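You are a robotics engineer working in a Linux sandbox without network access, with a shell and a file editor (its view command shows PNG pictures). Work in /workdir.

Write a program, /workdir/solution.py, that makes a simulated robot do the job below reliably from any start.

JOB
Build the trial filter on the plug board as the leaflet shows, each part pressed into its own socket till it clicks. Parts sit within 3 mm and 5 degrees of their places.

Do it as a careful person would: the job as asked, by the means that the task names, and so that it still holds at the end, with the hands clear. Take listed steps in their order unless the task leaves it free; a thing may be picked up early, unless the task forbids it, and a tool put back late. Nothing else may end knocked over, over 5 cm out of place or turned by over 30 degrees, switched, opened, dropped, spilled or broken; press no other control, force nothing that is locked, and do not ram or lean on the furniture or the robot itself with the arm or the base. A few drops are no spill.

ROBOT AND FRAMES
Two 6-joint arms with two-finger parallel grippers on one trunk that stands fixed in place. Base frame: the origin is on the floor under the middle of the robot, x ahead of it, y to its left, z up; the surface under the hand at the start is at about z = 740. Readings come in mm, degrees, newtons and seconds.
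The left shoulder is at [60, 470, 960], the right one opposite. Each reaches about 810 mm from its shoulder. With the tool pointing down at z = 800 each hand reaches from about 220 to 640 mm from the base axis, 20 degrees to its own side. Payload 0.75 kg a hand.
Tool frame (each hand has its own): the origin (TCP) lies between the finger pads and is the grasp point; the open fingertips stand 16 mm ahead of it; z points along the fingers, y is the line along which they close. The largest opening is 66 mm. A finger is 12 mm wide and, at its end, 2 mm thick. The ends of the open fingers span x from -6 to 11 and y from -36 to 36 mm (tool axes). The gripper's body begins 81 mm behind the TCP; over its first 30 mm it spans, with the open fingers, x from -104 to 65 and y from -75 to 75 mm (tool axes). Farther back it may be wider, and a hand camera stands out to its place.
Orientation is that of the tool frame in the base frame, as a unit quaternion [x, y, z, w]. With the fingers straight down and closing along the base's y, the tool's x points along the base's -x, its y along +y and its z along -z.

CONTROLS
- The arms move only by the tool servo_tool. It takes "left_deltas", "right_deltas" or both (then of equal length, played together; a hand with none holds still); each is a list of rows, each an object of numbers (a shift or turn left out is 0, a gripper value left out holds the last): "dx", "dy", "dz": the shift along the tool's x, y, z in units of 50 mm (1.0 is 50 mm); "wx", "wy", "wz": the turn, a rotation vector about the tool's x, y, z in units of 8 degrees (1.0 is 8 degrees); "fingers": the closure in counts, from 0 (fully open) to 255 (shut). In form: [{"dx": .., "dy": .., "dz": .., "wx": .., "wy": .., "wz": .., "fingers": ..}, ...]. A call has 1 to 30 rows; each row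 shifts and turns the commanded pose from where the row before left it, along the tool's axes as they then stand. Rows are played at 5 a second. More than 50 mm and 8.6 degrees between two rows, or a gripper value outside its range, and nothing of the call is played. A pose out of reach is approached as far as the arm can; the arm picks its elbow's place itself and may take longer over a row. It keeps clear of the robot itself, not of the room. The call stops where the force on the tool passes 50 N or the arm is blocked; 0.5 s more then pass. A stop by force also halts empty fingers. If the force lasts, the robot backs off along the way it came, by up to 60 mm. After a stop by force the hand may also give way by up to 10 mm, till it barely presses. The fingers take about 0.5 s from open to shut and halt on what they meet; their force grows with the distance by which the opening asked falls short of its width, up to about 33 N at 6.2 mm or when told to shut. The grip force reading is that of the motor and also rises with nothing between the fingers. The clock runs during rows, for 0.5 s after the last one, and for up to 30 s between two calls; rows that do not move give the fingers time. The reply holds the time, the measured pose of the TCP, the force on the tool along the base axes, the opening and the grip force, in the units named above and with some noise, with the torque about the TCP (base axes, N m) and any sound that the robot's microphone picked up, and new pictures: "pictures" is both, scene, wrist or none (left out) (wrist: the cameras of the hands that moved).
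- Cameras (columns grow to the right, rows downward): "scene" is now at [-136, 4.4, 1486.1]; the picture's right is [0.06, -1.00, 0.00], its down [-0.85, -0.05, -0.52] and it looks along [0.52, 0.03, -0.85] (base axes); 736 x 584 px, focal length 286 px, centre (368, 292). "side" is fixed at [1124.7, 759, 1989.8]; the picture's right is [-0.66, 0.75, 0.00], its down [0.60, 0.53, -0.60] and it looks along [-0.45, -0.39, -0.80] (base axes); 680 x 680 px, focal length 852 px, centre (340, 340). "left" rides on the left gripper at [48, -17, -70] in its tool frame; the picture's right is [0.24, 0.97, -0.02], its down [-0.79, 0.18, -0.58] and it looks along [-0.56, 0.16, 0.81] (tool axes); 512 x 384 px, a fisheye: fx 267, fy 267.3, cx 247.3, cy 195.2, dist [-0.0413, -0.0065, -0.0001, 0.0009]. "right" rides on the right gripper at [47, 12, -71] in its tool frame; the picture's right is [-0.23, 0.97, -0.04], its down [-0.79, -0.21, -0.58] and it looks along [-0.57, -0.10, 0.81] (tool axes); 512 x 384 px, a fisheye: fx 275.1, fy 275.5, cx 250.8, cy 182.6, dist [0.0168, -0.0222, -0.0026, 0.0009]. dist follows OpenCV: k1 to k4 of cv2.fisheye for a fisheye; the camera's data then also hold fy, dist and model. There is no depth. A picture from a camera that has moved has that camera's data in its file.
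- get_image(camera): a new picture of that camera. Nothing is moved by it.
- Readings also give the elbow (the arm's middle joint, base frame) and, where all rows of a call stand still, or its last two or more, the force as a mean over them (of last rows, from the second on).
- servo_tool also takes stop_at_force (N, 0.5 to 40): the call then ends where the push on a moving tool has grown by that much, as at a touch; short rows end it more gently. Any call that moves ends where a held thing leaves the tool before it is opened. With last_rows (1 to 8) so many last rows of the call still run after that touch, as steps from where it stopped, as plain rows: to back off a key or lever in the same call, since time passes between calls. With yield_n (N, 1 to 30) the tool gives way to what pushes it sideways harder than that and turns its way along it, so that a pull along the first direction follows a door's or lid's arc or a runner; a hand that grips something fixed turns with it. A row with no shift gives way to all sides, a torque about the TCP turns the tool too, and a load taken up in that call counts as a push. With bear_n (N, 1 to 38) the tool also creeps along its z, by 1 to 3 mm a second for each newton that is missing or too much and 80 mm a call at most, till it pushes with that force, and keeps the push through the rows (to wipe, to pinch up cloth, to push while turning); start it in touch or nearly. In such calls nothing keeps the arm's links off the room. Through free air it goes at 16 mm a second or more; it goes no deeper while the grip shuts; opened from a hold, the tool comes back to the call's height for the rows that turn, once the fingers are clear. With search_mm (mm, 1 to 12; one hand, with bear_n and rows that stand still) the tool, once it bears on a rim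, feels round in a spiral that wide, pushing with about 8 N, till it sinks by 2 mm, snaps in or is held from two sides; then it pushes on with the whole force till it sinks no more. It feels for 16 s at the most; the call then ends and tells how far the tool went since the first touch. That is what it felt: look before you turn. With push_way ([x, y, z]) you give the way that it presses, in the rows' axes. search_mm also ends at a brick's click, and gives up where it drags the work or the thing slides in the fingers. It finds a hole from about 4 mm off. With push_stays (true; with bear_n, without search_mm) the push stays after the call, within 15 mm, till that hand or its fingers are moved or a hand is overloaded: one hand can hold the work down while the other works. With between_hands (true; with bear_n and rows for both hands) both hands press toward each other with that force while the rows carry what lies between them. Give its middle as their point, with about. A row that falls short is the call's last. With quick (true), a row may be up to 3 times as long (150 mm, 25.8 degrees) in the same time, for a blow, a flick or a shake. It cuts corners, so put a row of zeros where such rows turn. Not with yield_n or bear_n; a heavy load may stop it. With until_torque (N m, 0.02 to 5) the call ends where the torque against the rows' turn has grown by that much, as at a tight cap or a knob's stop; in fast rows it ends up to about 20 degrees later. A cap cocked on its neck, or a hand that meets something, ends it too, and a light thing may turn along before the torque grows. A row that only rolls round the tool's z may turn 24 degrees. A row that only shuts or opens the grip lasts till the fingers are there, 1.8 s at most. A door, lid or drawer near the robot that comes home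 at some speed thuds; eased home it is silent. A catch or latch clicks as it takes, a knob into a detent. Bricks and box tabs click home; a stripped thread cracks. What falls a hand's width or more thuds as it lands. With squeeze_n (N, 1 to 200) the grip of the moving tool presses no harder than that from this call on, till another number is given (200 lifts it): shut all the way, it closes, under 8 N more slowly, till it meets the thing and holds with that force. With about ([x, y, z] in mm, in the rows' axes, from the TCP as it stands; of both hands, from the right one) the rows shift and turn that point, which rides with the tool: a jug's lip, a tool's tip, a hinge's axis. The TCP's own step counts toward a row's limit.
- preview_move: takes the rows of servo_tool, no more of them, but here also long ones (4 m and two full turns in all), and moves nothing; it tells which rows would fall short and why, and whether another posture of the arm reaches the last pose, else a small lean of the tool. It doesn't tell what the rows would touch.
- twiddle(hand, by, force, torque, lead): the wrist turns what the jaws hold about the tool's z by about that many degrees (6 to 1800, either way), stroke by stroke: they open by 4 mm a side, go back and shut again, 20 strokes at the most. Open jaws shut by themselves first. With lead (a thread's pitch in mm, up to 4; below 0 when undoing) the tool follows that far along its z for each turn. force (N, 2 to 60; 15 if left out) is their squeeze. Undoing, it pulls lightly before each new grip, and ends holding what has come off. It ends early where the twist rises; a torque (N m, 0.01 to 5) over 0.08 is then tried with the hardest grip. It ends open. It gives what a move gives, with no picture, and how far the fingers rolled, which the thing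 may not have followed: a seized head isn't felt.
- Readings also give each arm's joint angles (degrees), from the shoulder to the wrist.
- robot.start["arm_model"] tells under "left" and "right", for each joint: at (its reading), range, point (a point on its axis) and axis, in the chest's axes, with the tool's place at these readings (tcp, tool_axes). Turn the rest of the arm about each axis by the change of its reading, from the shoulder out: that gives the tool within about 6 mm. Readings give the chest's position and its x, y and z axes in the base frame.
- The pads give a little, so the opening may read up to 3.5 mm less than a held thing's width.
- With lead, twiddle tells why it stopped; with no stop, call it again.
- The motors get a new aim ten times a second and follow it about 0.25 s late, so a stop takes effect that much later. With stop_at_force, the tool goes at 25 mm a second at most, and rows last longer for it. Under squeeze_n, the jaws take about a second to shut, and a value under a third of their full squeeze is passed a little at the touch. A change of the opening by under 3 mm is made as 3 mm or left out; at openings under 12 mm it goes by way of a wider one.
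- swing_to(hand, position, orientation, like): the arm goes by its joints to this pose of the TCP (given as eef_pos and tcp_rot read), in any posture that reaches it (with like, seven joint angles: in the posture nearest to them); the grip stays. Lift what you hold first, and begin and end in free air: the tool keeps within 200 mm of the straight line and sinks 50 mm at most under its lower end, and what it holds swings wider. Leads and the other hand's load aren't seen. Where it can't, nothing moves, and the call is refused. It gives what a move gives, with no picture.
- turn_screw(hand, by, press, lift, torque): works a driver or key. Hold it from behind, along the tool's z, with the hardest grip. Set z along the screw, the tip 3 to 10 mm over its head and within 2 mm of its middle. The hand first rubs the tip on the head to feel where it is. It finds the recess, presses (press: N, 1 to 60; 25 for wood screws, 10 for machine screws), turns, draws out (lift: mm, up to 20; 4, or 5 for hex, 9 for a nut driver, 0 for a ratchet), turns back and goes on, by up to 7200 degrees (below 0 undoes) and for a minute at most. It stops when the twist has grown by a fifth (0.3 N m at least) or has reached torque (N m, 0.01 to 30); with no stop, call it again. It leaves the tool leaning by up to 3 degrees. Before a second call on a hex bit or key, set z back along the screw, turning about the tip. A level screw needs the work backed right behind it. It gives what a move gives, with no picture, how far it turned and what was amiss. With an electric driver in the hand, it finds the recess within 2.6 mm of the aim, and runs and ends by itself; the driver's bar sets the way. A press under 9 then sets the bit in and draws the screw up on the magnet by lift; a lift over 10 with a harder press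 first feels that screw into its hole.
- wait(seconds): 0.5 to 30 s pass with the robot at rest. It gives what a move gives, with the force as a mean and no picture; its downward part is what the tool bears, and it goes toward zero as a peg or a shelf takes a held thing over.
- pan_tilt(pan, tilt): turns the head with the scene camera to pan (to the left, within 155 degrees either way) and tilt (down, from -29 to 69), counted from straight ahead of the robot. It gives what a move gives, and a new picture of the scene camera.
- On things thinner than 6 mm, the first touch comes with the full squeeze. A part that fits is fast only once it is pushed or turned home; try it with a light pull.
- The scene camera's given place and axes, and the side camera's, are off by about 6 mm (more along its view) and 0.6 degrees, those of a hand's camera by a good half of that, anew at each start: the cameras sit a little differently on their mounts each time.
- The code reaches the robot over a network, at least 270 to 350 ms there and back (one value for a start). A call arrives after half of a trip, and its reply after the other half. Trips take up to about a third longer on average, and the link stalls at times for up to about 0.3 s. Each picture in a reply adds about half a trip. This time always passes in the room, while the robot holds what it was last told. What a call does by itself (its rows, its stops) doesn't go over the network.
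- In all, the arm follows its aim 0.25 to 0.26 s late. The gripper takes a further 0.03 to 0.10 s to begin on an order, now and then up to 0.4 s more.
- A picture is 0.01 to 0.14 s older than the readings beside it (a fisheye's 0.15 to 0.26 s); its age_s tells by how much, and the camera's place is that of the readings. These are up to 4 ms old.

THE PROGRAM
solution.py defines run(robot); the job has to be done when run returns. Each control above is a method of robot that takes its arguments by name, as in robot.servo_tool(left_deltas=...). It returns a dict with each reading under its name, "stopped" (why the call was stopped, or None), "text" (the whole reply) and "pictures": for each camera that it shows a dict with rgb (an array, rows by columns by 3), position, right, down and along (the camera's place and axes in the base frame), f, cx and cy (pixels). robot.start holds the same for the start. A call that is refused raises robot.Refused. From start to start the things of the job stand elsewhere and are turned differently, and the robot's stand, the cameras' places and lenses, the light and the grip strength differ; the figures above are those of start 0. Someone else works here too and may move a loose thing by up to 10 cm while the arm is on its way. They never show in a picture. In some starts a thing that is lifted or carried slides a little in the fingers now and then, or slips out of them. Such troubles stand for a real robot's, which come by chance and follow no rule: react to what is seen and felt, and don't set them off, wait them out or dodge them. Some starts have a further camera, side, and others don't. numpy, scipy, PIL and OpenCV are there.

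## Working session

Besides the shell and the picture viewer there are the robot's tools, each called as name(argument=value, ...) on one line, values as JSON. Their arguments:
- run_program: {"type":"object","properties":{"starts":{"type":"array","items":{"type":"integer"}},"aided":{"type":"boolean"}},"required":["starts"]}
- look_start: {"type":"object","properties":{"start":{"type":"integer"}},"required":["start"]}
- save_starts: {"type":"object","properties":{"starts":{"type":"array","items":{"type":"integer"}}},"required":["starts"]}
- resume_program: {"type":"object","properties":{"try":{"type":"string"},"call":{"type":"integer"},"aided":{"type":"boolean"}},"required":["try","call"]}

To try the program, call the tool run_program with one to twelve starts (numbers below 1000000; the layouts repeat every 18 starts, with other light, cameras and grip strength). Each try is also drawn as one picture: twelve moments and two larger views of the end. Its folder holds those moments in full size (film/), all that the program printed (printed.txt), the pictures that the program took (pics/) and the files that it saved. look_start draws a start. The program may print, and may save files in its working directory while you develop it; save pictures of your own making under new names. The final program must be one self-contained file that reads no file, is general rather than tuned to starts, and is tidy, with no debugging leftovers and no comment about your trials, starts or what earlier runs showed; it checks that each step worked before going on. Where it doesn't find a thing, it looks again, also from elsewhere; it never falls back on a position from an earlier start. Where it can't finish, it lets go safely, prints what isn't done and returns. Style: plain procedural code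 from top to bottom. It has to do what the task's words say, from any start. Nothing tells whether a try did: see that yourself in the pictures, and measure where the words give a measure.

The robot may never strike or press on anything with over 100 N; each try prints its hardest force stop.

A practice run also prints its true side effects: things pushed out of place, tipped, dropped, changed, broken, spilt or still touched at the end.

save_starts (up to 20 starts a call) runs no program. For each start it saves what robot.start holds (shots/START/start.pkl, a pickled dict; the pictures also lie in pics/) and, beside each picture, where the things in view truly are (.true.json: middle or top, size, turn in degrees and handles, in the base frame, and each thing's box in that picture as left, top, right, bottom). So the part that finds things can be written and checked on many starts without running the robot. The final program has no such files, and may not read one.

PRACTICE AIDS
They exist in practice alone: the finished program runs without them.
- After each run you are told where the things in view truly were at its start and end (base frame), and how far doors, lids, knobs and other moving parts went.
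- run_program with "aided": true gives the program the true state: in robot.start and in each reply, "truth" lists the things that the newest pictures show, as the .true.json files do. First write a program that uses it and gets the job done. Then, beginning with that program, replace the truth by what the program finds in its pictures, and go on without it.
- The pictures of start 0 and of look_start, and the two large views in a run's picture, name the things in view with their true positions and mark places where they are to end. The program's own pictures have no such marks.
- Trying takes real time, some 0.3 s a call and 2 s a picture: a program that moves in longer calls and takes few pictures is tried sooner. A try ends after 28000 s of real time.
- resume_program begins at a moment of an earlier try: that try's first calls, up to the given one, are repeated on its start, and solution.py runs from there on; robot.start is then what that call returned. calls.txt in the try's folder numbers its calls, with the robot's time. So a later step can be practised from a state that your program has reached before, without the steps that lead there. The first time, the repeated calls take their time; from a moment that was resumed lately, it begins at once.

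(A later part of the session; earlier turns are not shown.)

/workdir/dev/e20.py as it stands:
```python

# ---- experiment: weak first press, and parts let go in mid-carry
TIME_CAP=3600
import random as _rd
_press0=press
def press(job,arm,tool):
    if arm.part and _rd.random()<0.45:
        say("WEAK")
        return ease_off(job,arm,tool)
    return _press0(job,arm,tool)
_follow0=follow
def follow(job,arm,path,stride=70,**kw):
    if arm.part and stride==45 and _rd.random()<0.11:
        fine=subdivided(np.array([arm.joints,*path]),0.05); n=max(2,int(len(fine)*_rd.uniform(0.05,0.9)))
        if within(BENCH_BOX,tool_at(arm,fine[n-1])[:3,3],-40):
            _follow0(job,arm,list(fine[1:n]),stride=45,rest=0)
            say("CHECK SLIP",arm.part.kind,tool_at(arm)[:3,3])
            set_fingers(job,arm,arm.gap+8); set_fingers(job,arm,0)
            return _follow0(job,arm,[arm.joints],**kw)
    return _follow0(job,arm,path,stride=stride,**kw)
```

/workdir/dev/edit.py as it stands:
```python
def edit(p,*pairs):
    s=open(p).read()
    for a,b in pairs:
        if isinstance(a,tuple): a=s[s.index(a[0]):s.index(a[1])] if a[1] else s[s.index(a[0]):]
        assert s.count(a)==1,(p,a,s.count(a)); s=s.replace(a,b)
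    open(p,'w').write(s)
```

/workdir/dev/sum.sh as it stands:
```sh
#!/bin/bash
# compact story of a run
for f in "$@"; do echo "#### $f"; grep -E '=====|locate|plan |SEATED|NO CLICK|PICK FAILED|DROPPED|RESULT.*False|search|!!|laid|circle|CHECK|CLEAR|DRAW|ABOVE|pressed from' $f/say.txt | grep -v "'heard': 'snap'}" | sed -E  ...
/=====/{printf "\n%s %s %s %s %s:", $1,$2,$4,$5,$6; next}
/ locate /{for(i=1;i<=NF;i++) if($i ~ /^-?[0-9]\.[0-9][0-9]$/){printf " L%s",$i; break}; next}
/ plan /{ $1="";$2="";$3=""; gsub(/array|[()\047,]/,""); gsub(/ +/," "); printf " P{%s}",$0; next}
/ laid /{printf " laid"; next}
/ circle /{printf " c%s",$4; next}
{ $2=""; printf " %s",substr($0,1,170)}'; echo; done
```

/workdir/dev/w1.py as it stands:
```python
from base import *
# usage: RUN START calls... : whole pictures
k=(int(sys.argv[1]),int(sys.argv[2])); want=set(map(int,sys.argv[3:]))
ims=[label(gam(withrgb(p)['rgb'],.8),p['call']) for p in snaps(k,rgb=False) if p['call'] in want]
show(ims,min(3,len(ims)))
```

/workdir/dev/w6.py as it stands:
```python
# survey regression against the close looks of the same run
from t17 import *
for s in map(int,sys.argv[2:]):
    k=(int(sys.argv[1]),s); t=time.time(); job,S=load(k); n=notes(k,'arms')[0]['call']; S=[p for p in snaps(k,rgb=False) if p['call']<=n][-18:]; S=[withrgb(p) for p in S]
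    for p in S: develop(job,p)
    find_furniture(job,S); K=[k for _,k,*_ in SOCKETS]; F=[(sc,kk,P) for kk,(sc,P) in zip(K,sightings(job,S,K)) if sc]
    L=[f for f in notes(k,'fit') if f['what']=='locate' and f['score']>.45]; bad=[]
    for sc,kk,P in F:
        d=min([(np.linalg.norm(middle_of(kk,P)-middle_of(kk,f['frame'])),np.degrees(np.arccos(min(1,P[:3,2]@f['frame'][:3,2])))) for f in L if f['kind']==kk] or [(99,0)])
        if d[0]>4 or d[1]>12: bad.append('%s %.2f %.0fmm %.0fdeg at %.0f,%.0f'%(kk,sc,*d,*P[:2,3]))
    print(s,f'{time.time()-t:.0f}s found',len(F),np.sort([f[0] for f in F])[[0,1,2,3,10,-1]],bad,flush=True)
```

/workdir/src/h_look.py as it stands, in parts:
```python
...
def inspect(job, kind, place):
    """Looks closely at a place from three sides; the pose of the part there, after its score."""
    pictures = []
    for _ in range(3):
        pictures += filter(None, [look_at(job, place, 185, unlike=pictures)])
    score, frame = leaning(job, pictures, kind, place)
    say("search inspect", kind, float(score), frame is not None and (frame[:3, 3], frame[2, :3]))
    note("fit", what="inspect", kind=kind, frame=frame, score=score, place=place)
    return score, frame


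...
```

run_program(starts=[30,31,32,33,34,35,37,38])

```text
start 30: the program ran to its end; ended at 1902 s after 815 calls; force stops 0; side effects: none; picture: runs/021_start30/film.png
truly, at the start (base frame, mm): fuse plug middle [293.0, -455.0, 755.0], turned 81.0 degrees; large choke middle [411.0, -407.0, 755.0], turned -58.0 degrees; small choke middle [582.0, 155.0, 755.0], turned -44.0 degrees; line link middle [456.0, 506.0, 755.0], turned 21.0 degrees; neutral link middle [394.0, -461.0, 755.0], turned 75.0 degrees; large choke middle [692.0, 383.0, 755.0], turned 121.0 degrees; small choke middle [293.0, 484.0, 755.0], turned -81.0 degrees; neutral link middle [606.0, -272.0, 755.0], turned -130.0 degrees; earth link middle [374.0, 538.0, 755.0], turned 93.0 degrees; ferrite plug middle [297.0, -212.0, 755.0], turned -28.0 degrees; earth link middle [292.0, 278.0, 755.0], turned 30.0 degrees; earth link middle [373.0, 474.0, 755.0], turned -28.0 degrees; varistor plug middle [323.0, -397.0, 755.0], turned -82.0 degrees; resistor plug middle [523.0, 272.0, 755.0], turned -107.0 degrees; film capacitor middle [578.0, -403.0, 755.0], turned 136.0 degrees; film capacitor middle [526.0, 495.0, 755.0], turned 54.0 degrees
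truly, at the end (base frame, mm): fuse plug middle [515.0, 207.0, 777.0], turned 89.0 degrees; large choke middle [512.0, 87.0, 790.0], turned 89.0 degrees; small choke middle [378.0, -30.0, 785.0], turned 89.0 degrees; line link middle [507.0, -154.0, 779.0], turned 89.0 degrees; neutral link middle [375.0, -151.0, 779.0], turned 89.0 degrees; large choke middle [380.0, 89.0, 790.0], turned 89.0 degrees; small choke middle [510.0, -34.0, 786.0], turned -91.0 degrees; neutral link middle [383.0, 209.0, 779.0], turned 89.0 degrees; earth link middle [329.0, -150.0, 779.0], turned 89.0 degrees; ferrite plug middle [334.0, 90.0, 781.0], turned 89.0 degrees; earth link middle [332.0, -29.0, 780.0], turned 89.0 degrees; earth link middle [337.0, 210.0, 779.0], turned 89.0 degrees; varistor plug middle [448.0, 172.0, 785.0], turned -1.0 degrees; resistor plug middle [447.0, 124.0, 778.0], turned -1.0 degrees; film capacitor middle [445.0, 52.0, 784.0], turned 179.0 degrees; film capacitor middle [443.0, -68.0, 784.0], turned -1.0 degrees
calls 815 pics 133 real 1793s cpu 130s

start 31: the program ran to its end; ended at 1875 s after 814 calls; force stops 0; side effects: none; picture: runs/021_start31/film.png
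truly, at the start (base frame, mm): fuse plug middle [608.0, -248.0, 752.0], turned 152.0 degrees; large choke middle [704.0, -435.0, 752.0], turned 63.0 degrees; small choke middle [720.0, 375.0, 752.0], turned -122.0 degrees; line link middle [599.0, 425.0, 752.0], turned 53.0 degrees; neutral link middle [392.0, -277.0, 752.0], turned -175.0 degrees; large choke middle [697.0, 227.0, 752.0], turned 90.0 degrees; small choke middle [333.0, 389.0, 752.0], turned 73.0 degrees; neutral link middle [293.0, -208.0, 752.0], turned 167.0 degrees; earth link middle [482.0, 416.0, 752.0], turned -2.0 degrees; ferrite plug middle [304.0, -283.0, 752.0], turned 60.0 degrees; earth link middle [255.0, 94.0, 752.0], turned 70.0 degrees; earth link middle [517.0, 241.0, 752.0], turned 70.0 degrees; varistor plug middle [478.0, -276.0, 752.0], turned -102.0 degrees; resistor plug middle [611.0, 222.0, 752.0], turned -95.0 degrees; film capacitor middle [296.0, -493.0, 752.0], turned 73.0 degrees; film capacitor middle [440.0, 242.0, 752.0], turned 102.0 degrees
truly, at the end (base frame, mm): fuse plug middle [529.0, 157.0, 775.0], turned 91.0 degrees; large choke middle [531.0, 38.0, 787.0], turned 91.0 degrees; small choke middle [533.0, -83.0, 783.0], turned 91.0 degrees; line link middle [535.0, -203.0, 776.0], turned 91.0 degrees; neutral link middle [403.0, -205.0, 776.0], turned 91.0 degrees; large choke middle [399.0, 35.0, 788.0], turned 91.0 degrees; small choke middle [401.0, -85.0, 783.0], turned 91.0 degrees; neutral link middle [397.0, 155.0, 777.0], turned 91.0 degrees; earth link middle [357.0, -206.0, 776.0], turned -89.0 degrees; ferrite plug middle [353.0, 34.0, 777.0], turned 91.0 degrees; earth link middle [351.0, 154.0, 777.0], turned 91.0 degrees; earth link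 middle [355.0, -86.0, 777.0], turned 91.0 degrees; varistor plug middle [463.0, 120.0, 782.0], turned 1.0 degrees; resistor plug middle [464.0, 72.0, 775.0], turned -179.0 degrees; film capacitor middle [467.0, -120.0, 781.0], turned -179.0 degrees; film capacitor middle [465.0, 0.0, 781.0], turned 1.0 degrees
calls 814 pics 121 real 1769s cpu 102s

start 32: the program ran to its end; ended at 1139 s after 396 calls; force stops 0; side effects: none; picture: runs/021_start32/film.png
truly, at the start (base frame, mm): fuse plug middle [545.0, -316.0, 740.0], turned -130.0 degrees; large choke middle [285.0, -329.0, 740.0], turned -18.0 degrees; small choke middle [291.0, 16.0, 740.0], turned -150.0 degrees; line link middle [677.0, 202.0, 740.0], turned -130.0 degrees; neutral link middle [374.0, -326.0, 740.0], turned -1.0 degrees; large choke middle [601.0, 394.0, 740.0], turned 15.0 degrees; small choke middle [309.0, 424.0, 740.0], turned 13.0 degrees; neutral link middle [387.0, -515.0, 740.0], turned -61.0 degrees; earth link middle [280.0, 326.0, 740.0], turned 10.0 degrees; ferrite plug middle [460.0, -524.0, 740.0], turned -82.0 degrees; earth link middle [699.0, 350.0, 740.0], turned -4.0 degrees; earth link middle [507.0, 435.0, 740.0], turned -124.0 degrees; varistor plug middle [720.0, -376.0, 740.0], turned -153.0 degrees; resistor plug middle [654.0, 276.0, 740.0], turned -40.0 degrees; film capacitor middle [330.0, -431.0, 740.0], turned 172.0 degrees; film capacitor middle [422.0, 437.0, 740.0], turned 59.0 degrees
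truly, at the end (base frame, mm): fuse plug middle [541.0, 119.0, 763.0], turned 93.0 degrees; large choke middle [416.0, -9.0, 775.0], turned 93.0 degrees; small choke middle [554.0, -121.0, 770.0], turned 93.0 degrees; line link middle [742.0, 202.0, 753.0], turned -51.0 degrees; neutral link middle [409.0, 112.0, 765.0], turned 93.0 degrees; large choke middle [548.0, -2.0, 775.0], turned 93.0 degrees; small choke middle [423.0, -128.0, 771.0], turned 93.0 degrees; neutral link middle [429.0, -248.0, 764.0], turned 93.0 degrees; earth link middle [280.0, 326.0, 740.0], turned 10.0 degrees; ferrite plug middle [460.0, -524.0, 740.0], turned -82.0 degrees; earth link middle [699.0, 350.0, 740.0], turned -4.0 degrees; earth link middle [507.0, 435.0, 740.0], turned -124.0 degrees; varistor plug middle [720.0, -376.0, 740.0], turned -153.0 degrees; resistor plug middle [654.0, 276.0, 740.0], turned -40.0 degrees; film capacitor middle [330.0, -431.0, 740.0], turned 172.0 degrees; film capacitor middle [422.0, 437.0, 740.0], turned 59.0 degrees
Not done: the line link of step 2 isn't in its socket at (180, 66) mm on the board.
Not done: the earth link of step 3 isn't in its socket at (-180, -112) mm on the board.
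Not done: the ferrite of step 3 isn't in its socket at (-60, -112) mm on the board.
Not done: the earth link of step 3 isn't in its socket at (60, -112) mm on the board.
Not done: the earth link of step 3 isn't in its socket at (180, -112) mm on the board.
Not done: the varistor of step 3 isn't in its socket at (-144, 0) mm on the board.
Not done: the resistor of step 3 isn't in its socket at (-96, 0) mm on the board.
Not done: the film capacitor of step 3 isn't in its socket at (-24, 0) mm on the board.
Not done: the film capacitor of step 3 isn't in its socket at (96, 0) mm on the board.
Not done: the 4.7 nF capacitor of step 3 isn't in its socket at (24, 22) mm on the board.
Not done: the 4.7 nF capacitor of step 3 isn't in its socket at (24, -22) mm on the board.
Not done: the 1 nF capacitor of step 3 isn't in its socket at (144, 22) mm on the board.
Not done: the 1 nF capacitor of step 3 isn't in its socket at (144, -22) mm on the board.
calls 396 pics 143 real 1112s cpu 132s

start 33: the program ran to its end; ended at 2098 s after 818 calls; force stops 0; side effects: none; picture: runs/021_start33/film.png
truly, at the start (base frame, mm): fuse plug middle [293.0, -169.0, 751.0], turned 125.0 degrees; large choke middle [722.0, -200.0, 751.0], turned 111.0 degrees; small choke middle [446.0, 320.0, 753.0], turned -64.0 degrees; line link middle [610.0, 520.0, 751.0], turned 41.0 degrees; neutral link middle [627.0, -164.0, 751.0], turned -29.0 degrees; large choke middle [300.0, 463.0, 751.0], turned 2.0 degrees; small choke middle [307.0, 140.0, 751.0], turned -21.0 degrees; neutral link middle [376.0, -382.0, 751.0], turned 138.0 degrees; earth link middle [491.0, 497.0, 751.0], turned -83.0 degrees; ferrite plug middle [302.0, -343.0, 751.0], turned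 -180.0 degrees; earth link middle [399.0, 562.0, 751.0], turned -132.0 degrees; earth link middle [608.0, 255.0, 751.0], turned -22.0 degrees; varistor plug middle [382.0, -185.0, 751.0], turned 168.0 degrees; resistor plug middle [614.0, 40.0, 751.0], turned 61.0 degrees; film capacitor middle [678.0, -322.0, 751.0], turned 119.0 degrees; film capacitor middle [712.0, 412.0, 751.0], turned -173.0 degrees
truly, at the end (base frame, mm): fuse plug middle [553.0, 249.0, 775.0], turned 90.0 degrees; large choke middle [421.0, 129.0, 785.0], turned 90.0 degrees; small choke middle [421.0, 9.0, 781.0], turned 90.0 degrees; line link middle [552.0, -112.0, 775.0], turned 90.0 degrees; neutral link middle [421.0, -112.0, 776.0], turned -90.0 degrees; large choke middle [553.0, 128.0, 786.0], turned 90.0 degrees; small choke middle [553.0, 9.0, 781.0], turned 90.0 degrees; neutral link middle [421.0, 249.0, 776.0], turned 90.0 degrees; earth link middle [374.0, -112.0, 775.0], turned 90.0 degrees; ferrite plug middle [374.0, -240.0, 772.0], turned -154.0 degrees; earth link middle [375.0, 249.0, 775.0], turned -90.0 degrees; earth link middle [375.0, 9.0, 775.0], turned 90.0 degrees; varistor plug middle [487.0, 213.0, 782.0], turned 0.0 degrees; resistor plug middle [487.0, 164.0, 774.0], turned 0.0 degrees; film capacitor middle [487.0, -28.0, 780.0], turned 180.0 degrees; film capacitor middle [487.0, 92.0, 780.0], turned 180.0 degrees
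Not done: the ferrite of step 3 isn't in its socket at (-60, -112) mm on the board.
calls 818 pics 214 real 1993s cpu 181s

start 34: the program ran to its end; ended at 2031 s after 811 calls; force stops 0; side effects: filter y1 on the floor; picture: runs/021_start34/film.png
truly, at the start (base frame, mm): fuse plug middle [451.0, -404.0, 751.0], turned -120.0 degrees; large choke middle [358.0, -371.0, 751.0], turned 79.0 degrees; small choke middle [240.0, 342.0, 751.0], turned 58.0 degrees; line link middle [626.0, 570.0, 751.0], turned -91.0 degrees; neutral link middle [657.0, -184.0, 751.0], turned 54.0 degrees; large choke middle [501.0, 556.0, 751.0], turned -135.0 degrees; small choke middle [377.0, 606.0, 751.0], turned -121.0 degrees; neutral link middle [520.0, -410.0, 751.0], turned 33.0 degrees; earth link middle [252.0, 428.0, 751.0], turned -45.0 degrees; ferrite plug middle [259.0, -130.0, 751.0], turned -17.0 degrees; earth link middle [245.0, 520.0, 751.0], turned -156.0 degrees; earth link middle [244.0, 474.0, 751.0], turned 125.0 degrees; varistor plug middle [554.0, -310.0, 751.0], turned 154.0 degrees; resistor plug middle [617.0, 381.0, 751.0], turned -161.0 degrees; film capacitor middle [239.0, -21.0, 751.0], turned -31.0 degrees; film capacitor middle [619.0, 454.0, 751.0], turned 91.0 degrees
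truly, at the end (base frame, mm): fuse plug middle [495.0, 280.0, 773.0], turned 90.0 degrees; large choke middle [362.0, 161.0, 785.0], turned 90.0 degrees; small choke middle [361.0, 41.0, 781.0], turned -90.0 degrees; line link middle [492.0, -80.0, 775.0], turned 90.0 degrees; neutral link middle [360.0, -79.0, 775.0], turned 90.0 degrees; large choke middle [494.0, 160.0, 786.0], turned 90.0 degrees; small choke middle [493.0, 40.0, 781.0], turned 90.0 degrees; neutral link middle [363.0, 281.0, 775.0], turned -90.0 degrees; earth link middle [314.0, -79.0, 775.0], turned -90.0 degrees; ferrite plug middle [316.0, 161.0, 777.0], turned -90.0 degrees; earth link middle [315.0, 41.0, 775.0], turned -90.0 degrees; earth link middle [317.0, 281.0, 775.0], turned -90.0 degrees; varistor plug middle [428.0, 244.0, 781.0], turned 0.0 degrees; resistor plug middle [428.0, 196.0, 773.0], turned 0.0 degrees; film capacitor middle [427.0, 5.0, 779.0], turned 0.0 degrees; film capacitor middle [428.0, 124.0, 779.0], turned 0.0 degrees
Not done: the 4.7 nF capacitor of step 3 isn't in its socket at (24, 22) mm on the board.
calls 811 pics 199 real 1938s cpu 152s

start 35: the program ran to its end; ended at 1828 s after 747 calls; force stops 0; side effects: none; picture: runs/021_start35/film.png
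truly, at the start (base frame, mm): fuse plug middle [450.0, -103.0, 752.0], turned -162.0 degrees; large choke middle [622.0, -307.0, 750.0], turned 91.0 degrees; small choke middle [408.0, 605.0, 750.0], turned 109.0 degrees; line link middle [363.0, 402.0, 750.0], turned -9.0 degrees; neutral link middle [601.0, -97.0, 750.0], turned 88.0 degrees; large choke middle [449.0, 400.0, 752.0], turned -97.0 degrees; small choke middle [751.0, 559.0, 750.0], turned -9.0 degrees; neutral link middle [312.0, -240.0, 750.0], turned -174.0 degrees; earth link middle [692.0, 411.0, 750.0], turned 152.0 degrees; ferrite plug middle [319.0, 159.0, 750.0], turned -84.0 degrees; earth link middle [289.0, 444.0, 750.0], turned 47.0 degrees; earth link middle [519.0, 413.0, 750.0], turned -96.0 degrees; varistor plug middle [425.0, -315.0, 750.0], turned -177.0 degrees; resistor plug middle [623.0, 162.0, 750.0], turned -108.0 degrees; film capacitor middle [677.0, -206.0, 750.0], turned -77.0 degrees; film capacitor middle [664.0, 626.0, 750.0], turned -141.0 degrees
truly, at the end (base frame, mm): fuse plug middle [555.0, 333.0, 773.0], turned 91.0 degrees; large choke middle [556.0, 214.0, 785.0], turned 91.0 degrees; small choke middle [558.0, 93.0, 781.0], turned 91.0 degrees; line link middle [559.0, -27.0, 774.0], turned 91.0 degrees; neutral link middle [427.0, -28.0, 774.0], turned -89.0 degrees; large choke middle [424.0, 212.0, 786.0], turned 91.0 degrees; small choke middle [426.0, 92.0, 780.0], turned -89.0 degrees; neutral link middle [423.0, 332.0, 774.0], turned -89.0 degrees; earth link middle [380.0, 92.0, 774.0], turned 91.0 degrees; ferrite plug middle [378.0, 212.0, 775.0], turned 91.0 degrees; earth link middle [377.0, 332.0, 774.0], turned -89.0 degrees; earth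 link middle [381.0, -28.0, 774.0], turned 91.0 degrees; varistor plug middle [489.0, 297.0, 780.0], turned 1.0 degrees; resistor plug middle [490.0, 249.0, 772.0], turned -179.0 degrees; film capacitor middle [492.0, 57.0, 779.0], turned -179.0 degrees; film capacitor middle [491.0, 177.0, 779.0], turned -179.0 degrees
calls 747 pics 141 real 1750s cpu 137s

start 37: the program ran to its end; ended at 1680 s after 722 calls; force stops 0; side effects: none; picture: runs/021_start37/film.png
truly, at the start (base frame, mm): fuse plug middle [522.0, -448.0, 756.0], turned 65.0 degrees; large choke middle [693.0, -242.0, 756.0], turned -5.0 degrees; small choke middle [679.0, 361.0, 756.0], turned 72.0 degrees; line link middle [604.0, 51.0, 756.0], turned 78.0 degrees; neutral link middle [333.0, -251.0, 756.0], turned -164.0 degrees; large choke middle [560.0, 247.0, 756.0], turned -10.0 degrees; small choke middle [527.0, 441.0, 756.0], turned -132.0 degrees; neutral link middle [372.0, -307.0, 775.0], turned -173.0 degrees; earth link middle [591.0, 330.0, 756.0], turned 123.0 degrees; ferrite plug middle [612.0, -146.0, 756.0], turned -71.0 degrees; earth link middle [354.0, 504.0, 756.0], turned -119.0 degrees; earth link middle [298.0, 260.0, 756.0], turned 84.0 degrees; varistor plug middle [604.0, -62.0, 756.0], turned -84.0 degrees; resistor plug middle [420.0, 481.0, 756.0], turned 5.0 degrees; film capacitor middle [287.0, -311.0, 756.0], turned 11.0 degrees; film capacitor middle [233.0, 285.0, 756.0], turned 167.0 degrees
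truly, at the end (base frame, mm): fuse plug middle [490.0, 198.0, 779.0], turned 96.0 degrees; large choke middle [372.0, 64.0, 790.0], turned 96.0 degrees; small choke middle [515.0, -41.0, 786.0], turned 96.0 degrees; line link middle [528.0, -161.0, 780.0], turned 96.0 degrees; neutral link middle [359.0, 184.0, 780.0], turned -84.0 degrees; large choke middle [503.0, 79.0, 790.0], turned 96.0 degrees; small choke middle [384.0, -55.0, 786.0], turned 96.0 degrees; neutral link middle [396.0, -174.0, 780.0], turned 96.0 degrees; earth link middle [350.0, -179.0, 780.0], turned -84.0 degrees; ferrite plug middle [326.0, 60.0, 781.0], turned 96.0 degrees; earth link middle [313.0, 180.0, 780.0], turned -84.0 degrees; earth link middle [338.0, -60.0, 780.0], turned 96.0 degrees; varistor plug middle [428.0, 155.0, 786.0], turned 6.0 degrees; resistor plug middle [433.0, 108.0, 778.0], turned 6.0 degrees; film capacitor middle [453.0, -84.0, 785.0], turned -174.0 degrees; film capacitor middle [441.0, 36.0, 784.0], turned 6.0 degrees
calls 722 pics 110 real 1610s cpu 110s

start 38: the program ran to its end; ended at 1080 s after 404 calls; force stops 0; side effects: none; picture: runs/021_start38/film.png
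truly, at the start (base frame, mm): fuse plug middle [304.0, -514.0, 758.0], turned 157.0 degrees; large choke middle [263.0, -338.0, 758.0], turned -1.0 degrees; small choke middle [689.0, 399.0, 758.0], turned -118.0 degrees; line link middle [623.0, 356.0, 758.0], turned 2.0 degrees; neutral link middle [674.0, -411.0, 758.0], turned -149.0 degrees; large choke middle [368.0, 398.0, 758.0], turned -105.0 degrees; small choke middle [330.0, 229.0, 758.0], turned -72.0 degrees; neutral link middle [474.0, -281.0, 758.0], turned -75.0 degrees; earth link middle [328.0, 476.0, 758.0], turned -11.0 degrees; ferrite plug middle [272.0, 3.0, 758.0], turned 171.0 degrees; earth link middle [567.0, 201.0, 758.0], turned -1.0 degrees; earth link middle [447.0, 235.0, 758.0], turned 121.0 degrees; varistor plug middle [384.0, -451.0, 758.0], turned -117.0 degrees; resistor plug middle [482.0, 456.0, 758.0], turned -139.0 degrees; film capacitor middle [398.0, -280.0, 760.0], turned 2.0 degrees; film capacitor middle [252.0, 135.0, 758.0], turned -131.0 degrees
truly, at the end (base frame, mm): fuse plug middle [491.0, 160.0, 782.0], turned 92.0 degrees; large choke middle [363.0, 35.0, 793.0], turned 92.0 degrees; small choke middle [499.0, -81.0, 789.0], turned 92.0 degrees; line link middle [504.0, -201.0, 782.0], turned 92.0 degrees; neutral link middle [372.0, -205.0, 782.0], turned 92.0 degrees; large choke middle [495.0, 40.0, 793.0], turned 92.0 degrees; small choke middle [368.0, -86.0, 789.0], turned 92.0 degrees; neutral link middle [104.0, -155.0, 63.0], turned -62.0 degrees; earth link middle [328.0, 476.0, 758.0], turned -11.0 degrees; ferrite plug middle [272.0, 3.0, 758.0], turned 171.0 degrees; earth link middle [567.0, 201.0, 758.0], turned -1.0 degrees; earth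 link middle [447.0, 235.0, 758.0], turned 121.0 degrees; varistor plug middle [384.0, -451.0, 758.0], turned -117.0 degrees; resistor plug middle [482.0, 456.0, 758.0], turned -139.0 degrees; film capacitor middle [398.0, -280.0, 760.0], turned 2.0 degrees; film capacitor middle [252.0, 135.0, 758.0], turned -131.0 degrees
Not done: the neutral link of step 2 isn't in its socket at (-180, -66) mm on the board.
Not done: the earth link of step 3 isn't in its socket at (-180, -112) mm on the board.
Not done: the ferrite of step 3 isn't in its socket at (-60, -112) mm on the board.
Not done: the earth link of step 3 isn't in its socket at (60, -112) mm on the board.
Not done: the earth link of step 3 isn't in its socket at (180, -112) mm on the board.
Not done: the varistor of step 3 isn't in its socket at (-144, 0) mm on the board.
Not done: the resistor of step 3 isn't in its socket at (-96, 0) mm on the board.
Not done: the film capacitor of step 3 isn't in its socket at (-24, 0) mm on the board.
Not done: the film capacitor of step 3 isn't in its socket at (96, 0) mm on the board.
Not done: the 4.7 nF capacitor of step 3 isn't in its socket at (24, 22) mm on the board.
Not done: the 4.7 nF capacitor of step 3 isn't in its socket at (24, -22) mm on the board.
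Not done: the 1 nF capacitor of step 3 isn't in its socket at (144, 22) mm on the board.
Not done: the 1 nF capacitor of step 3 isn't in its socket at (144, -22) mm on the board.
calls 404 pics 142 real 1132s cpu 104s
```

```bash
cd /workdir; grep -h -E 'pressed from above' runs/021_*/say.txt | awk '{print $NF}' | sort | uniq -c; grep -c 'CHECK SLIP' runs/021_*/say.txt | tr '\n' ' '; grep -c 'NOT SEATED' runs/021_*/say.txt | tr '\n' ' '; echo; dev/sum.sh runs/021_start{30,31,32,33,34,35,37,38} | grep -E '####|FAILED|DROPPED|search|CLEAR|!!|NOT SEATED|above [-0-9. ]* False' | sed -E 's/ABOVE \[[^]]*\] [0-9.]* \[[^]]*\]//g; s/array//g; s/capacitor//g; s/\[[0-9]+  //g; s/DROPPED \[[^]]*\]//g; s/search inspect/I/g; s/search/S/g; s/ +/ /g' | cut -c1-760
```

```text
     49 True
runs/021_start30/say.txt:6 runs/021_start31/say.txt:3 runs/021_start32/say.txt:2 runs/021_start33/say.txt:10 runs/021_start34/say.txt:4 runs/021_start35/say.txt:5 runs/021_start37/say.txt:2 runs/021_start38/say.txt:1 runs/021_start30/say.txt:0 runs/021_start31/say.txt:0 runs/021_start32/say.txt:0 runs/021_start33/say.txt:0 runs/021_start34/say.txt:0 runs/021_start35/say.txt:0 runs/021_start37/say.txt:0 runs/021_start38/say.txt:0 
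#### runs/021_start30
[41 128s] 0 fuse : L0.82 P{ right 46 46 0.1 0.9 [ 62. -21.]} laid L0.66 P{ left 72 46 0.2 0.3 False} CHECK SLIP fuse [-14.6 9.5 74.7] S fuse 0.00 False S fuse 0.55 [ -46.4 -117.6 8.5] I fuse 0.63 (([ -46.2, -117.6, 8.5]), ([-0., 1., 0.])) P{ left 46 46 0.1 1.3 [-42. -21.]} laid L0.64 P{ left 72 46 0.2 0.3 False} NO CLICK 9.58 pressed from above 0.64 21.90 True SEATED
[137 382s] 2 small choke: L0.92 P{ left 43 46 0.1 0.9 [-42. -21.]} CHECK SLIP small choke [-423.3 -103.1 62.7] S small choke 0.87 [-430.7 -144.2 -16.5] I small choke 0.90 (([-430.5, -144.1, -16.7]), ([ 0., 1., -0.])) P{ left 45 46 0.1 0.9 [-42. -21.]} laid L0.79 P{ right 72 46 0.2 0.3 False} c1.50 SEATED
[275 688s] 4 neutral link: L0.88 P{ right 46 46 0.1 0.9 [60. 14.]} PICK FAILED S neutral link 0.85 [468.5 3.2 -16.5] I neutral link 0.91 (([468.5, 2.6, -16.8]), ([ 0., 1., -0.])) L0.89 P{ right 46 46 0.1 0.9 [60. 14.]} laid L0.92 P{ left 70 46 0.2 0.3 False} NO CLICK 8.16 pressed from above 0.72 21.90 True SEATED
[323 798s] 7 neutral link: P{ right 66 46 0.3 0.5 False} CHECK SLIP neutral link [215.3 -37.9 93.2] S neutral link 0.80 [249.5 5.5 -16.5] I neutral link 0.84 (([248.6, 5.7, -16.6]), ([-0., 1., -0.])) P{ right 45 46 0.1 0.8 [150. -80.]} laid L0.82 P{ right 72 46 0.2 0.3 False} SEATED
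[441 1050s] 17 4.7 nF: L0.81 P{ right 58 46 0.2 1.1 [60. 9.]} laid L0.80 P{ left 70 46 0.2 0.4 False} CHECK SLIP 4.7 nF [62.5 -7.7 93.5] S 4.7 nF 0.77 [114.6 9.3 8.5] I 4.7 nF 0.75 (([114. , 8.4, 8.4]), ([0., 1., 0.])) P{ left 68 46 0.6 0.8 False} c1.50 SEATED
[552 1308s] 14 film : L0.80 P{ right 43 46 0.1 1.0 [ 6. -102.]} laid L0.86 P{ left 72 46 0.4 0.5 False} CHECK SLIP film [-59.6 -7.5 83.9] S film 0.83 [-25.6 -38.5 8.5] I film 0.86 (([-25.8, -38.2, 8.5]), ([0., 1., 0.])) P{ left 45 46 0.1 1.3 [-128. -104.]} laid L0.88 P{ left 72 46 0.2 0.3 False} SEATED
[723 1683s] 11 earth link: L0.88 P{ left 46 46 0.1 1.0 [-10. -80.]} CHECK SLIP earth link [-171.9 9.7 88.5] S earth link 0.91 [-203.4 1.8 8.5] I earth link 0.84 (([-203. , 2.2, 8.2]), ([ 0., 1., -0.])) P{ left 45 46 0.1 1.0 [-10. -80.]} laid L0.83 P{ right 72 46 0.3 0.4 False} SEATED
#### runs/021_start31
[168 416s] 3 line link: L0.90 P{ left 45 46 0.1 0.8 [-104. -46.]} CHECK SLIP line link [-335.5 117. 63.6] S line link 0.74 [-348. 118.7 5. ] I line link 0.78 (([-348. , 118.6, 4.7]), ([-0., 1., -0.])) P{ left 45 46 0.4 1.2 [-104. -46.]} laid L0.84 P{ right 72 46 0.2 0.3 False} NO CLICK 10.84 SEATED
[423 993s] 17 4.7 nF: L0.80 P{ right 46 46 0.1 0.9 [124. -82.]} laid L0.73 P{ left 72 46 0.2 0.3 False} CHECK SLIP 4.7 nF [ 23.8 -26.6 117.3] S 4.7 nF 0.75 [11.9 33.1 8.5] I 4.7 nF 0.80 (([11.9, 32.4, 8.5]), ([0., 1., 0.])) P{ left 30 46 0.2 1.5 [-126. -102.]} laid L0.84 P{ left 72 46 0.2 0.3 False} SEATED
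[580 1339s] 13 resistor : L0.84 P{ left 48 46 0.1 0.9 [-126. -102.]} laid L0.83 P{ left 72 46 0.2 0.3 False} CHECK SLIP resistor [-96.4 -76.6 103. ] S resistor 0.75 [-130. -90.5 8.5] I resistor 0.83 (([-130. , -90.5, 8.5]), ([ 0., 1., -0.])) P{ left 23 46 0.2 1.5 [-126. -102.]} laid L0.84 P{ left 72 46 0.2 0.3 False} SEATED
#### runs/021_start32
[84 261s] 3 line link: L0.88 P{ left 58 46 0.2 1.0 [-64. -46.]} CHECK SLIP line link [-246.8 197.3 98.3] !! {'heard': 'thud'} S line link 0.65 [-252.7 271. 2.9] I line link 0.77 (([-252.7, 271. , 2.5]), ([-0., 0., -1.])) CHECK survey again CLEAR fuse True L0.79 P{ right 41 40 1.2 2.0 [ 526. -166.]} laid CLEAR 1 nF True L0.87 P{ right 42 46 0.1 1.0 [520. -65.]} laid CHECK survey again RESULT 3 False
[266 768s] 5 large choke: L0.56 P{ right 43 46 0.1 0.9 [166. -84.]} CHECK SLIP large choke [ 164.2 -101.1 66.3] S large choke 0.72 [178.1 -80.1 8.5] I large choke 0.75 (([177.7, -80. , 8.4]), ([-0., 1., -0.])) P{ right 72 46 0.2 0.3 False} NO CLICK 11.80 SEATED
#### runs/021_start33
[84 261s] 1 large choke: L0.70 P{ left 27 46 0.3 1.1 [-146. -54.]} laid L0.72 P{ left 72 46 0.2 0.3 False} CHECK SLIP large choke [-116.7 -51.6 64.5] S large choke 0.70 [-149. -55.5 8.5] I large choke 0.76 (([-150.5, -56.3, 8.5]), ([0., 1., 0.])) P{ left 68 46 0.2 0.4 False} NO CLICK 9.80 pressed from above 0.80 30.40 True SEATED
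[233 595s] 4 neutral link: L0.92 P{ right 46 46 0.1 0.8 [164. -76.]} laid L0.86 P{ left 72 46 0.2 0.3 False} CHECK SLIP neutral link [-160.5 -47.5 100.7] S neutral link 0.68 [-248.7 -74.7 3. ] I neutral link 0.80 (([-248.5, -75. , 3. ]), ([ 0., 0., -1.])) L0.94 P{ right 54 46 0.1 1.0 [144. -76.]} CHECK SLIP neutral link [201.5 91.1 94.4] !! {'heard': 'thud'} S neutral link 0.72 [268.9 107.5 -8. ] I neutral link 0.82 (([268.9, 107.2, -8. ]), ([ 1., -0., -0.])) P{ left 17 46 0.7 2.0 [-108. -115.]} laid L0.91 P{ left 70 46 0.2 0.3 False} CHECK SLIP neutral link [-165.5 -112.9 89.7] S neutral link 0.74 [-172.7 -44. 8.5] I neutral link 0.79 (([-173.5, -44. , 8.5]), ([0., 1., 0.])) P{ left 68 46 0.3 0.4 False} SEATED
[325 837s] 18 1 nF: L0.88 P{ right 46 46 0.1 1.1 [124. -82.]} CHECK SLIP 1 nF [168.2 -37.8 98.8] S 1 nF 0.88 [195.6 -9.9 8.5] I 1 nF 0.91 (([195.5, -10.2, 8.4]), ([ 0., 1., -0.])) P{ right 70 46 0.3 0.8 False} NO CLICK 9.96 pressed from above 1.03 21.80 True SEATED
[387 983s] 17 4.7 nF: L0.85 P{ left 43 46 0.1 0.9 [-126. -102.]} CHECK SLIP 4.7 nF [-136.7 -101.5 94.7] S 4.7 nF 0.71 [-146.9 -82.1 8.5] I 4.7 nF 0.76 (([-146.8, -82. , 8.4]), ([-0., 1., -0.])) P{ left 72 46 0.2 0.3 False} NO CLICK 9.62 pressed from above 0.99 21.80 True SEATED
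[418 1055s] 16 4.7 nF: L0.80 P{ right 450 46 2.1 3.5 [120. -81.]} CHECK SLIP 4.7 nF [212.3 -37.6 84.3] S 4.7 nF 0.64 [246.7 -14.9 -16.5] I 4.7 nF 0.75 (([246.6, -15. , -16.4]), ([-0., 1., -0.])) P{ right 45 46 0.1 1.5 [122. -81.]} laid L0.82 P{ left 70 46 0.2 0.9 False} NO CLICK 9.95 pressed from above 0.38 22.00 True SEATED
[470 1172s] 15 film : L0.90 P{ right 39 46 0.1 1.0 [124. -82.]} CHECK SLIP film [162.1 -1.5 92.1] !! {'heard': 'thud'} S film 0.59 [209.4 18. -16.5] I film 0.91 (([199.4, 15. , 8.5]), ([-0., 1., 0.])) P{ right 68 46 0.2 0.7 False} NO CLICK 7.71 pressed from above 1.63 27.10 True SEATED
[507 1252s] 14 film : L0.93 P{ left 46 42 2.2 3.0 [-126. -102.]} CHECK SLIP film [-347.5 234.5 115.2] !! {'heard': 'thud'} S film 0.86 [-365.6 208.5 -16.5] I film 0.89 (([-365.5, 208.2, -16.7]), ([-0., 1., 0.])) P{ left 37 46 0.1 1.0 [-126. -102.]} laid L0.93 P{ left 72 46 0.2 0.3 False} NO CLICK 8.83 pressed from above 1.23 26.80 True SEATED
[619 1501s] 9 ferrite : L0.86 P{ right 41 46 0.2 1.0 [122. -81.]} CHECK SLIP ferrite [ 303.4 -107.3 80.3] S ferrite 0.28 [237. -32.1 -8. ] I ferrite 0.20 (([236.3, -11. , -12.5]), ([ 1. , -0.2, 0.2])) S ferrite 0.26 [197. 90.5 -16.5] I ferrite 0.18 (([189.8, 87.2, -8. ]), ([1., 0., 0.])) S ferrite 0.00 False CHECK survey again CHECK survey again RESULT 9 False
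#### runs/021_start34
[122 324s] 3 line link: L0.91 P{ left 45 46 0.1 0.8 [ -4. -16.]} PICK FAILED S line link 0.35 [-398.2 271.1 -16.5] I line link 0.88 (([-398.4, 271.1, -16.7]), ([-0., 1., -0.])) P{ left 53 46 0.1 0.9 [ -4. -16.]} laid L0.81 P{ right 72 46 0.2 0.3 False} c1.50 NO CLICK 9.71 pressed from above 0.51 21.80 True SEATED
[170 437s] 5 large choke: L0.67 P{ right 46 46 0.1 0.9 [102. -21.]} laid L0.75 P{ left 72 46 0.2 0.3 False} CHECK SLIP large choke [ 28.8 -46.6 79. ] S large choke 0.79 [54.1 2.2 8.5] I large choke 0.76 (([53.4, 1.6, 8.5]), ([-0., 1., -0.])) P{ left 45 46 0.1 1.3 [-86. -54.]} laid L0.68 P{ left 72 46 0.2 0.3 False} SEATED
[217 559s] 6 small choke: L0.71 P{ left 64 46 0.2 0.6 False} laid S small choke 0.88 [-147.9 -104.4 8.5] I small choke 0.81 (([-148.2, -104.5, 8.4]), ([ 0., 1., -0.])) P{ left 72 46 0.2 0.3 False} CHECK SLIP small choke [-102.2 -104.1 118.6] !! {'heard': 'thud, thud'} S small choke 0.69 [ -21.1 -199. -16.5] I small choke 0.90 (([ -21.1, -199.3, -16.7]), ([-0., 1., -0.])) P{ left 446 52 2.2 3.4 [ 91. -110.]} laid L0.91 P{ right 70 46 0.2 0.3 False} NO CLICK 8.36 pressed from above 0.64 22.40 True SEATED
[351 867s] 19 1 nF: L0.82 P{ right 457 42 2.1 3.1 [ 126. -114.]} CHECK SLIP 1 nF [ 142.1 -111.3 65.2] S 1 nF 0.85 [ 153.9 -121.8 8.5] I 1 nF 0.87 (([ 153.5, -121.9, 8.5]), ([-0., 1., -0.])) P{ left 68 46 0.2 0.5 False} SEATED
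[462 1127s] 16 4.7 nF: L0.00 P{ None} S 4.7 nF 0.00 False S 4.7 nF 0.00 False S 4.7 nF 0.00 False CHECK survey again CHECK survey again RESULT 16 False
[506 1282s] 15 film : L0.85 P{ left 46 46 0.1 0.9 [-128. -104.]} laid L0.80 P{ left 72 46 0.2 0.3 False} CHECK SLIP film [ 69.2 -50.9 140.3] S film 0.60 [ 93.1 151.3 -16.5] I film 0.84 (([ 93.5, 152. , -16.5]), ([-0., 1., 0.])) L0.85 P{ left 27 46 0.4 1.3 [-128. -104.]} laid L0.81 P{ left 72 46 0.2 0.3 False} SEATED
#### runs/021_start35
[248 656s] 6 small choke: L0.86 P{ left 468 48 2.5 3.4 [182. -81.]} CHECK SLIP small choke [171.7 -94.4 90.1] S small choke 0.76 [191.2 -45.8 8.5] I small choke 0.78 (([190.7, -46.4, 8.4]), ([-0., 1., -0.])) P{ right 46 46 0.1 0.9 [180. -81.]} laid L0.75 P{ left 72 46 0.2 0.3 False} SEATED
[289 763s] 7 neutral link: L0.89 P{ right 32 42 1.4 2.2 [187. -96.]} CHECK SLIP neutral link [199.3 -25.8 67.6] S neutral link 0.69 [263.3 -0.7 -16.5] I neutral link 0.87 (([263.4, -1.3, -7.8]), ([ 0.7, 0.7, -0. ])) P{ right 445 40 1.5 2.3 [180. -46.]} laid L0.86 P{ left 72 46 0.2 0.3 False} SEATED
[471 1179s] 15 film : L0.93 P{ left 66 46 0.5 0.8 False} CHECK SLIP film [-149.4 168.9 92. ] S film 0.82 [-38.2 202.6 -16.5] I film 0.98 (([-38.6, 202.4, -16.7]), ([-0., 1., -0.])) L0.85 P{ right 33 46 0.2 1.1 [ 146. -102.]} laid L0.83 P{ left 74 46 0.3 0.4 False} SEATED
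[550 1370s] 13 resistor : L0.92 P{ left 53 46 0.2 1.0 [ -4. -100.]} CHECK SLIP resistor [ 4.7 -107.3 83.7] S resistor 0.61 [ -7.3 -106.8 8.5] I resistor 0.74 (([ -7. , -106.9, 8.6]), ([-0., 1., 0.])) P{ left 70 46 0.2 0.3 False} SEATED
[704 1728s] 11 earth link: L0.94 P{ left 449 40 1.3 2.1 [113. -96.]} CHECK SLIP earth link [ 63.9 -46.9 102.2] S earth link 0.00 False S earth link 0.64 [46. 47.4 8.5] I earth link 0.81 (([49.9, 46.4, 16.6]), ([-0. , 1. , -0.3])) P{ left 455 36 1.7 2.5 [113. -96.]} laid L0.82 P{ left 72 46 0.2 0.3 False} SEATED
#### runs/021_start37
[545 1279s] 9 ferrite : L0.84 P{ right 53 46 0.1 1.0 [ 128. -104.]} laid L0.69 P{ right 72 46 0.2 0.3 False} CHECK SLIP ferrite [ -60.1 -114.7 90.9] S ferrite 0.00 False S ferrite 0.36 [-64.5 -90.2 8.5] I ferrite 0.65 (([ -59.8, -111.5, 10.3]), ([ 0., -0., 1.])) P{ left 103 46 0.0 0.1 False} NO CLICK 11.45 NO CLICK 12.28 c1.50 c3 SEATED
[680 1588s] 10 earth link: L0.92 P{ left 452 40 1.3 2.2 [-10. -98.]} CHECK SLIP earth link [-42.3 -95.7 103.2] S earth link 0.61 [ 41.1 -95. 8.5] I earth link 0.83 (([ 41.3, -95. , 8.4]), ([ 0., 1., -0.])) P{ right 68 40 1.6 1.7 False} c1.50 SEATED
#### runs/021_start38
[281 678s] 4 neutral link: L0.98 P{ right 452 40 1.3 2.1 [ 0. -46.]} laid L0.90 P{ left 72 46 0.3 0.3 False} CHECK SLIP neutral link [-24.9 -63.2 109.4] S neutral link 0.81 [ 46.6 -159.7 -8. ] I neutral link 0.80 (([ 47.1, -159.9, -8.1]), ([ 1., 0., -0.])) P{ right 391 36 2.8 4.9 [-167. -120.]} !! {'right hand out of reach, approached as far as the arm can': "row 1 (row 1: the arm can't take that pose from this posture; short by 0.0 mm and 4.0 degrees)"} PICK FAILED !! {'heard': 'thud'} S neutral link 0.00 False S neutral link 0.00 False S neutral link 0.00 False CHECK survey again CHECK survey again RESULT 4 False
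```

```bash
cd /workdir && ls && ls src dev && wc -l src/*.py && cat mk.sh && ls runs | tail -30
```

```text
__pycache__
dev
dump.py
m.png
m1.png
m2.png
mk.sh
mont.py
pics
runs
shots
solution.py
src
src_ctx5_a
src_ctx6_a
start0
dev:
base.py
boards.pkl
cal.pkl
close.pkl
col10.pkl
col14.pkl
col20.pkl
e1.py
e10.py
e11.py
e12.py
e2.py
e20.py
e3.py
e4.py
e5.py
e6.py
e7.py
e8.py
e9.py
edit.py
fits.py
gt.pkl
gt.py
held.pkl
ins.sh
mounts.pkl
seg.sh
sum.sh
t1.py
t10.py
t11.py
t12.py
t13.py
t14.py
t15.py
t16.py
t17.py
t18.py
t19.py
t2.py
t20.py
t21.py
t22.py
t23.py
t24.py
t25.py
t26.py
t3.py
t4.py
t5.py
t6.py
t7.py
t8.py
t9.py
u1.py
u2.py
u3.py
u4.py
u5.py
u6.py
u7.py
u8.py
u9.py
v1.py
v2.py
v3.py
v4.py
v5.py
v6.py
v7.py
v8.py
v9.py
w1.py
w2.py
w3.py
w3_15.pkl
w3_24.pkl
w4.py
w5.py
w6.py
w7.py
w8.py
w9.py
wrap.py
x0.py
x1.py

src:
a_geom.py
b_kin.py
c_board.py
d_parts.py
e_see.py
f_move.py
g_plan.py
h_look.py
i_hands.py
j_job.py
  158 src/a_geom.py
  122 src/b_kin.py
  184 src/c_board.py
   87 src/d_parts.py
  512 src/e_see.py
  183 src/f_move.py
  287 src/g_plan.py
  121 src/h_look.py
  231 src/i_hands.py
  109 src/j_job.py
 1994 total
#!/bin/bash
# usage: mk.sh [experiment files]  -> dev build of solution.py
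cd /workdir; cat src/*.py "$@" dev/wrap.py > solution.py; python3 -m py_compile solution.py
018_start15
018_start9
019_start16
019_start17
019_start19
019_start20
019_start21
019_start22
019_start23
019_start24
019_start25
019_start54
020_start15
020_start16
020_start19
020_start21
020_start22
020_start24
020_start25
020_start26
020_start29
020_start54
021_start30
021_start31
021_start32
021_start33
021_start34
021_start35
021_start37
021_start38
```

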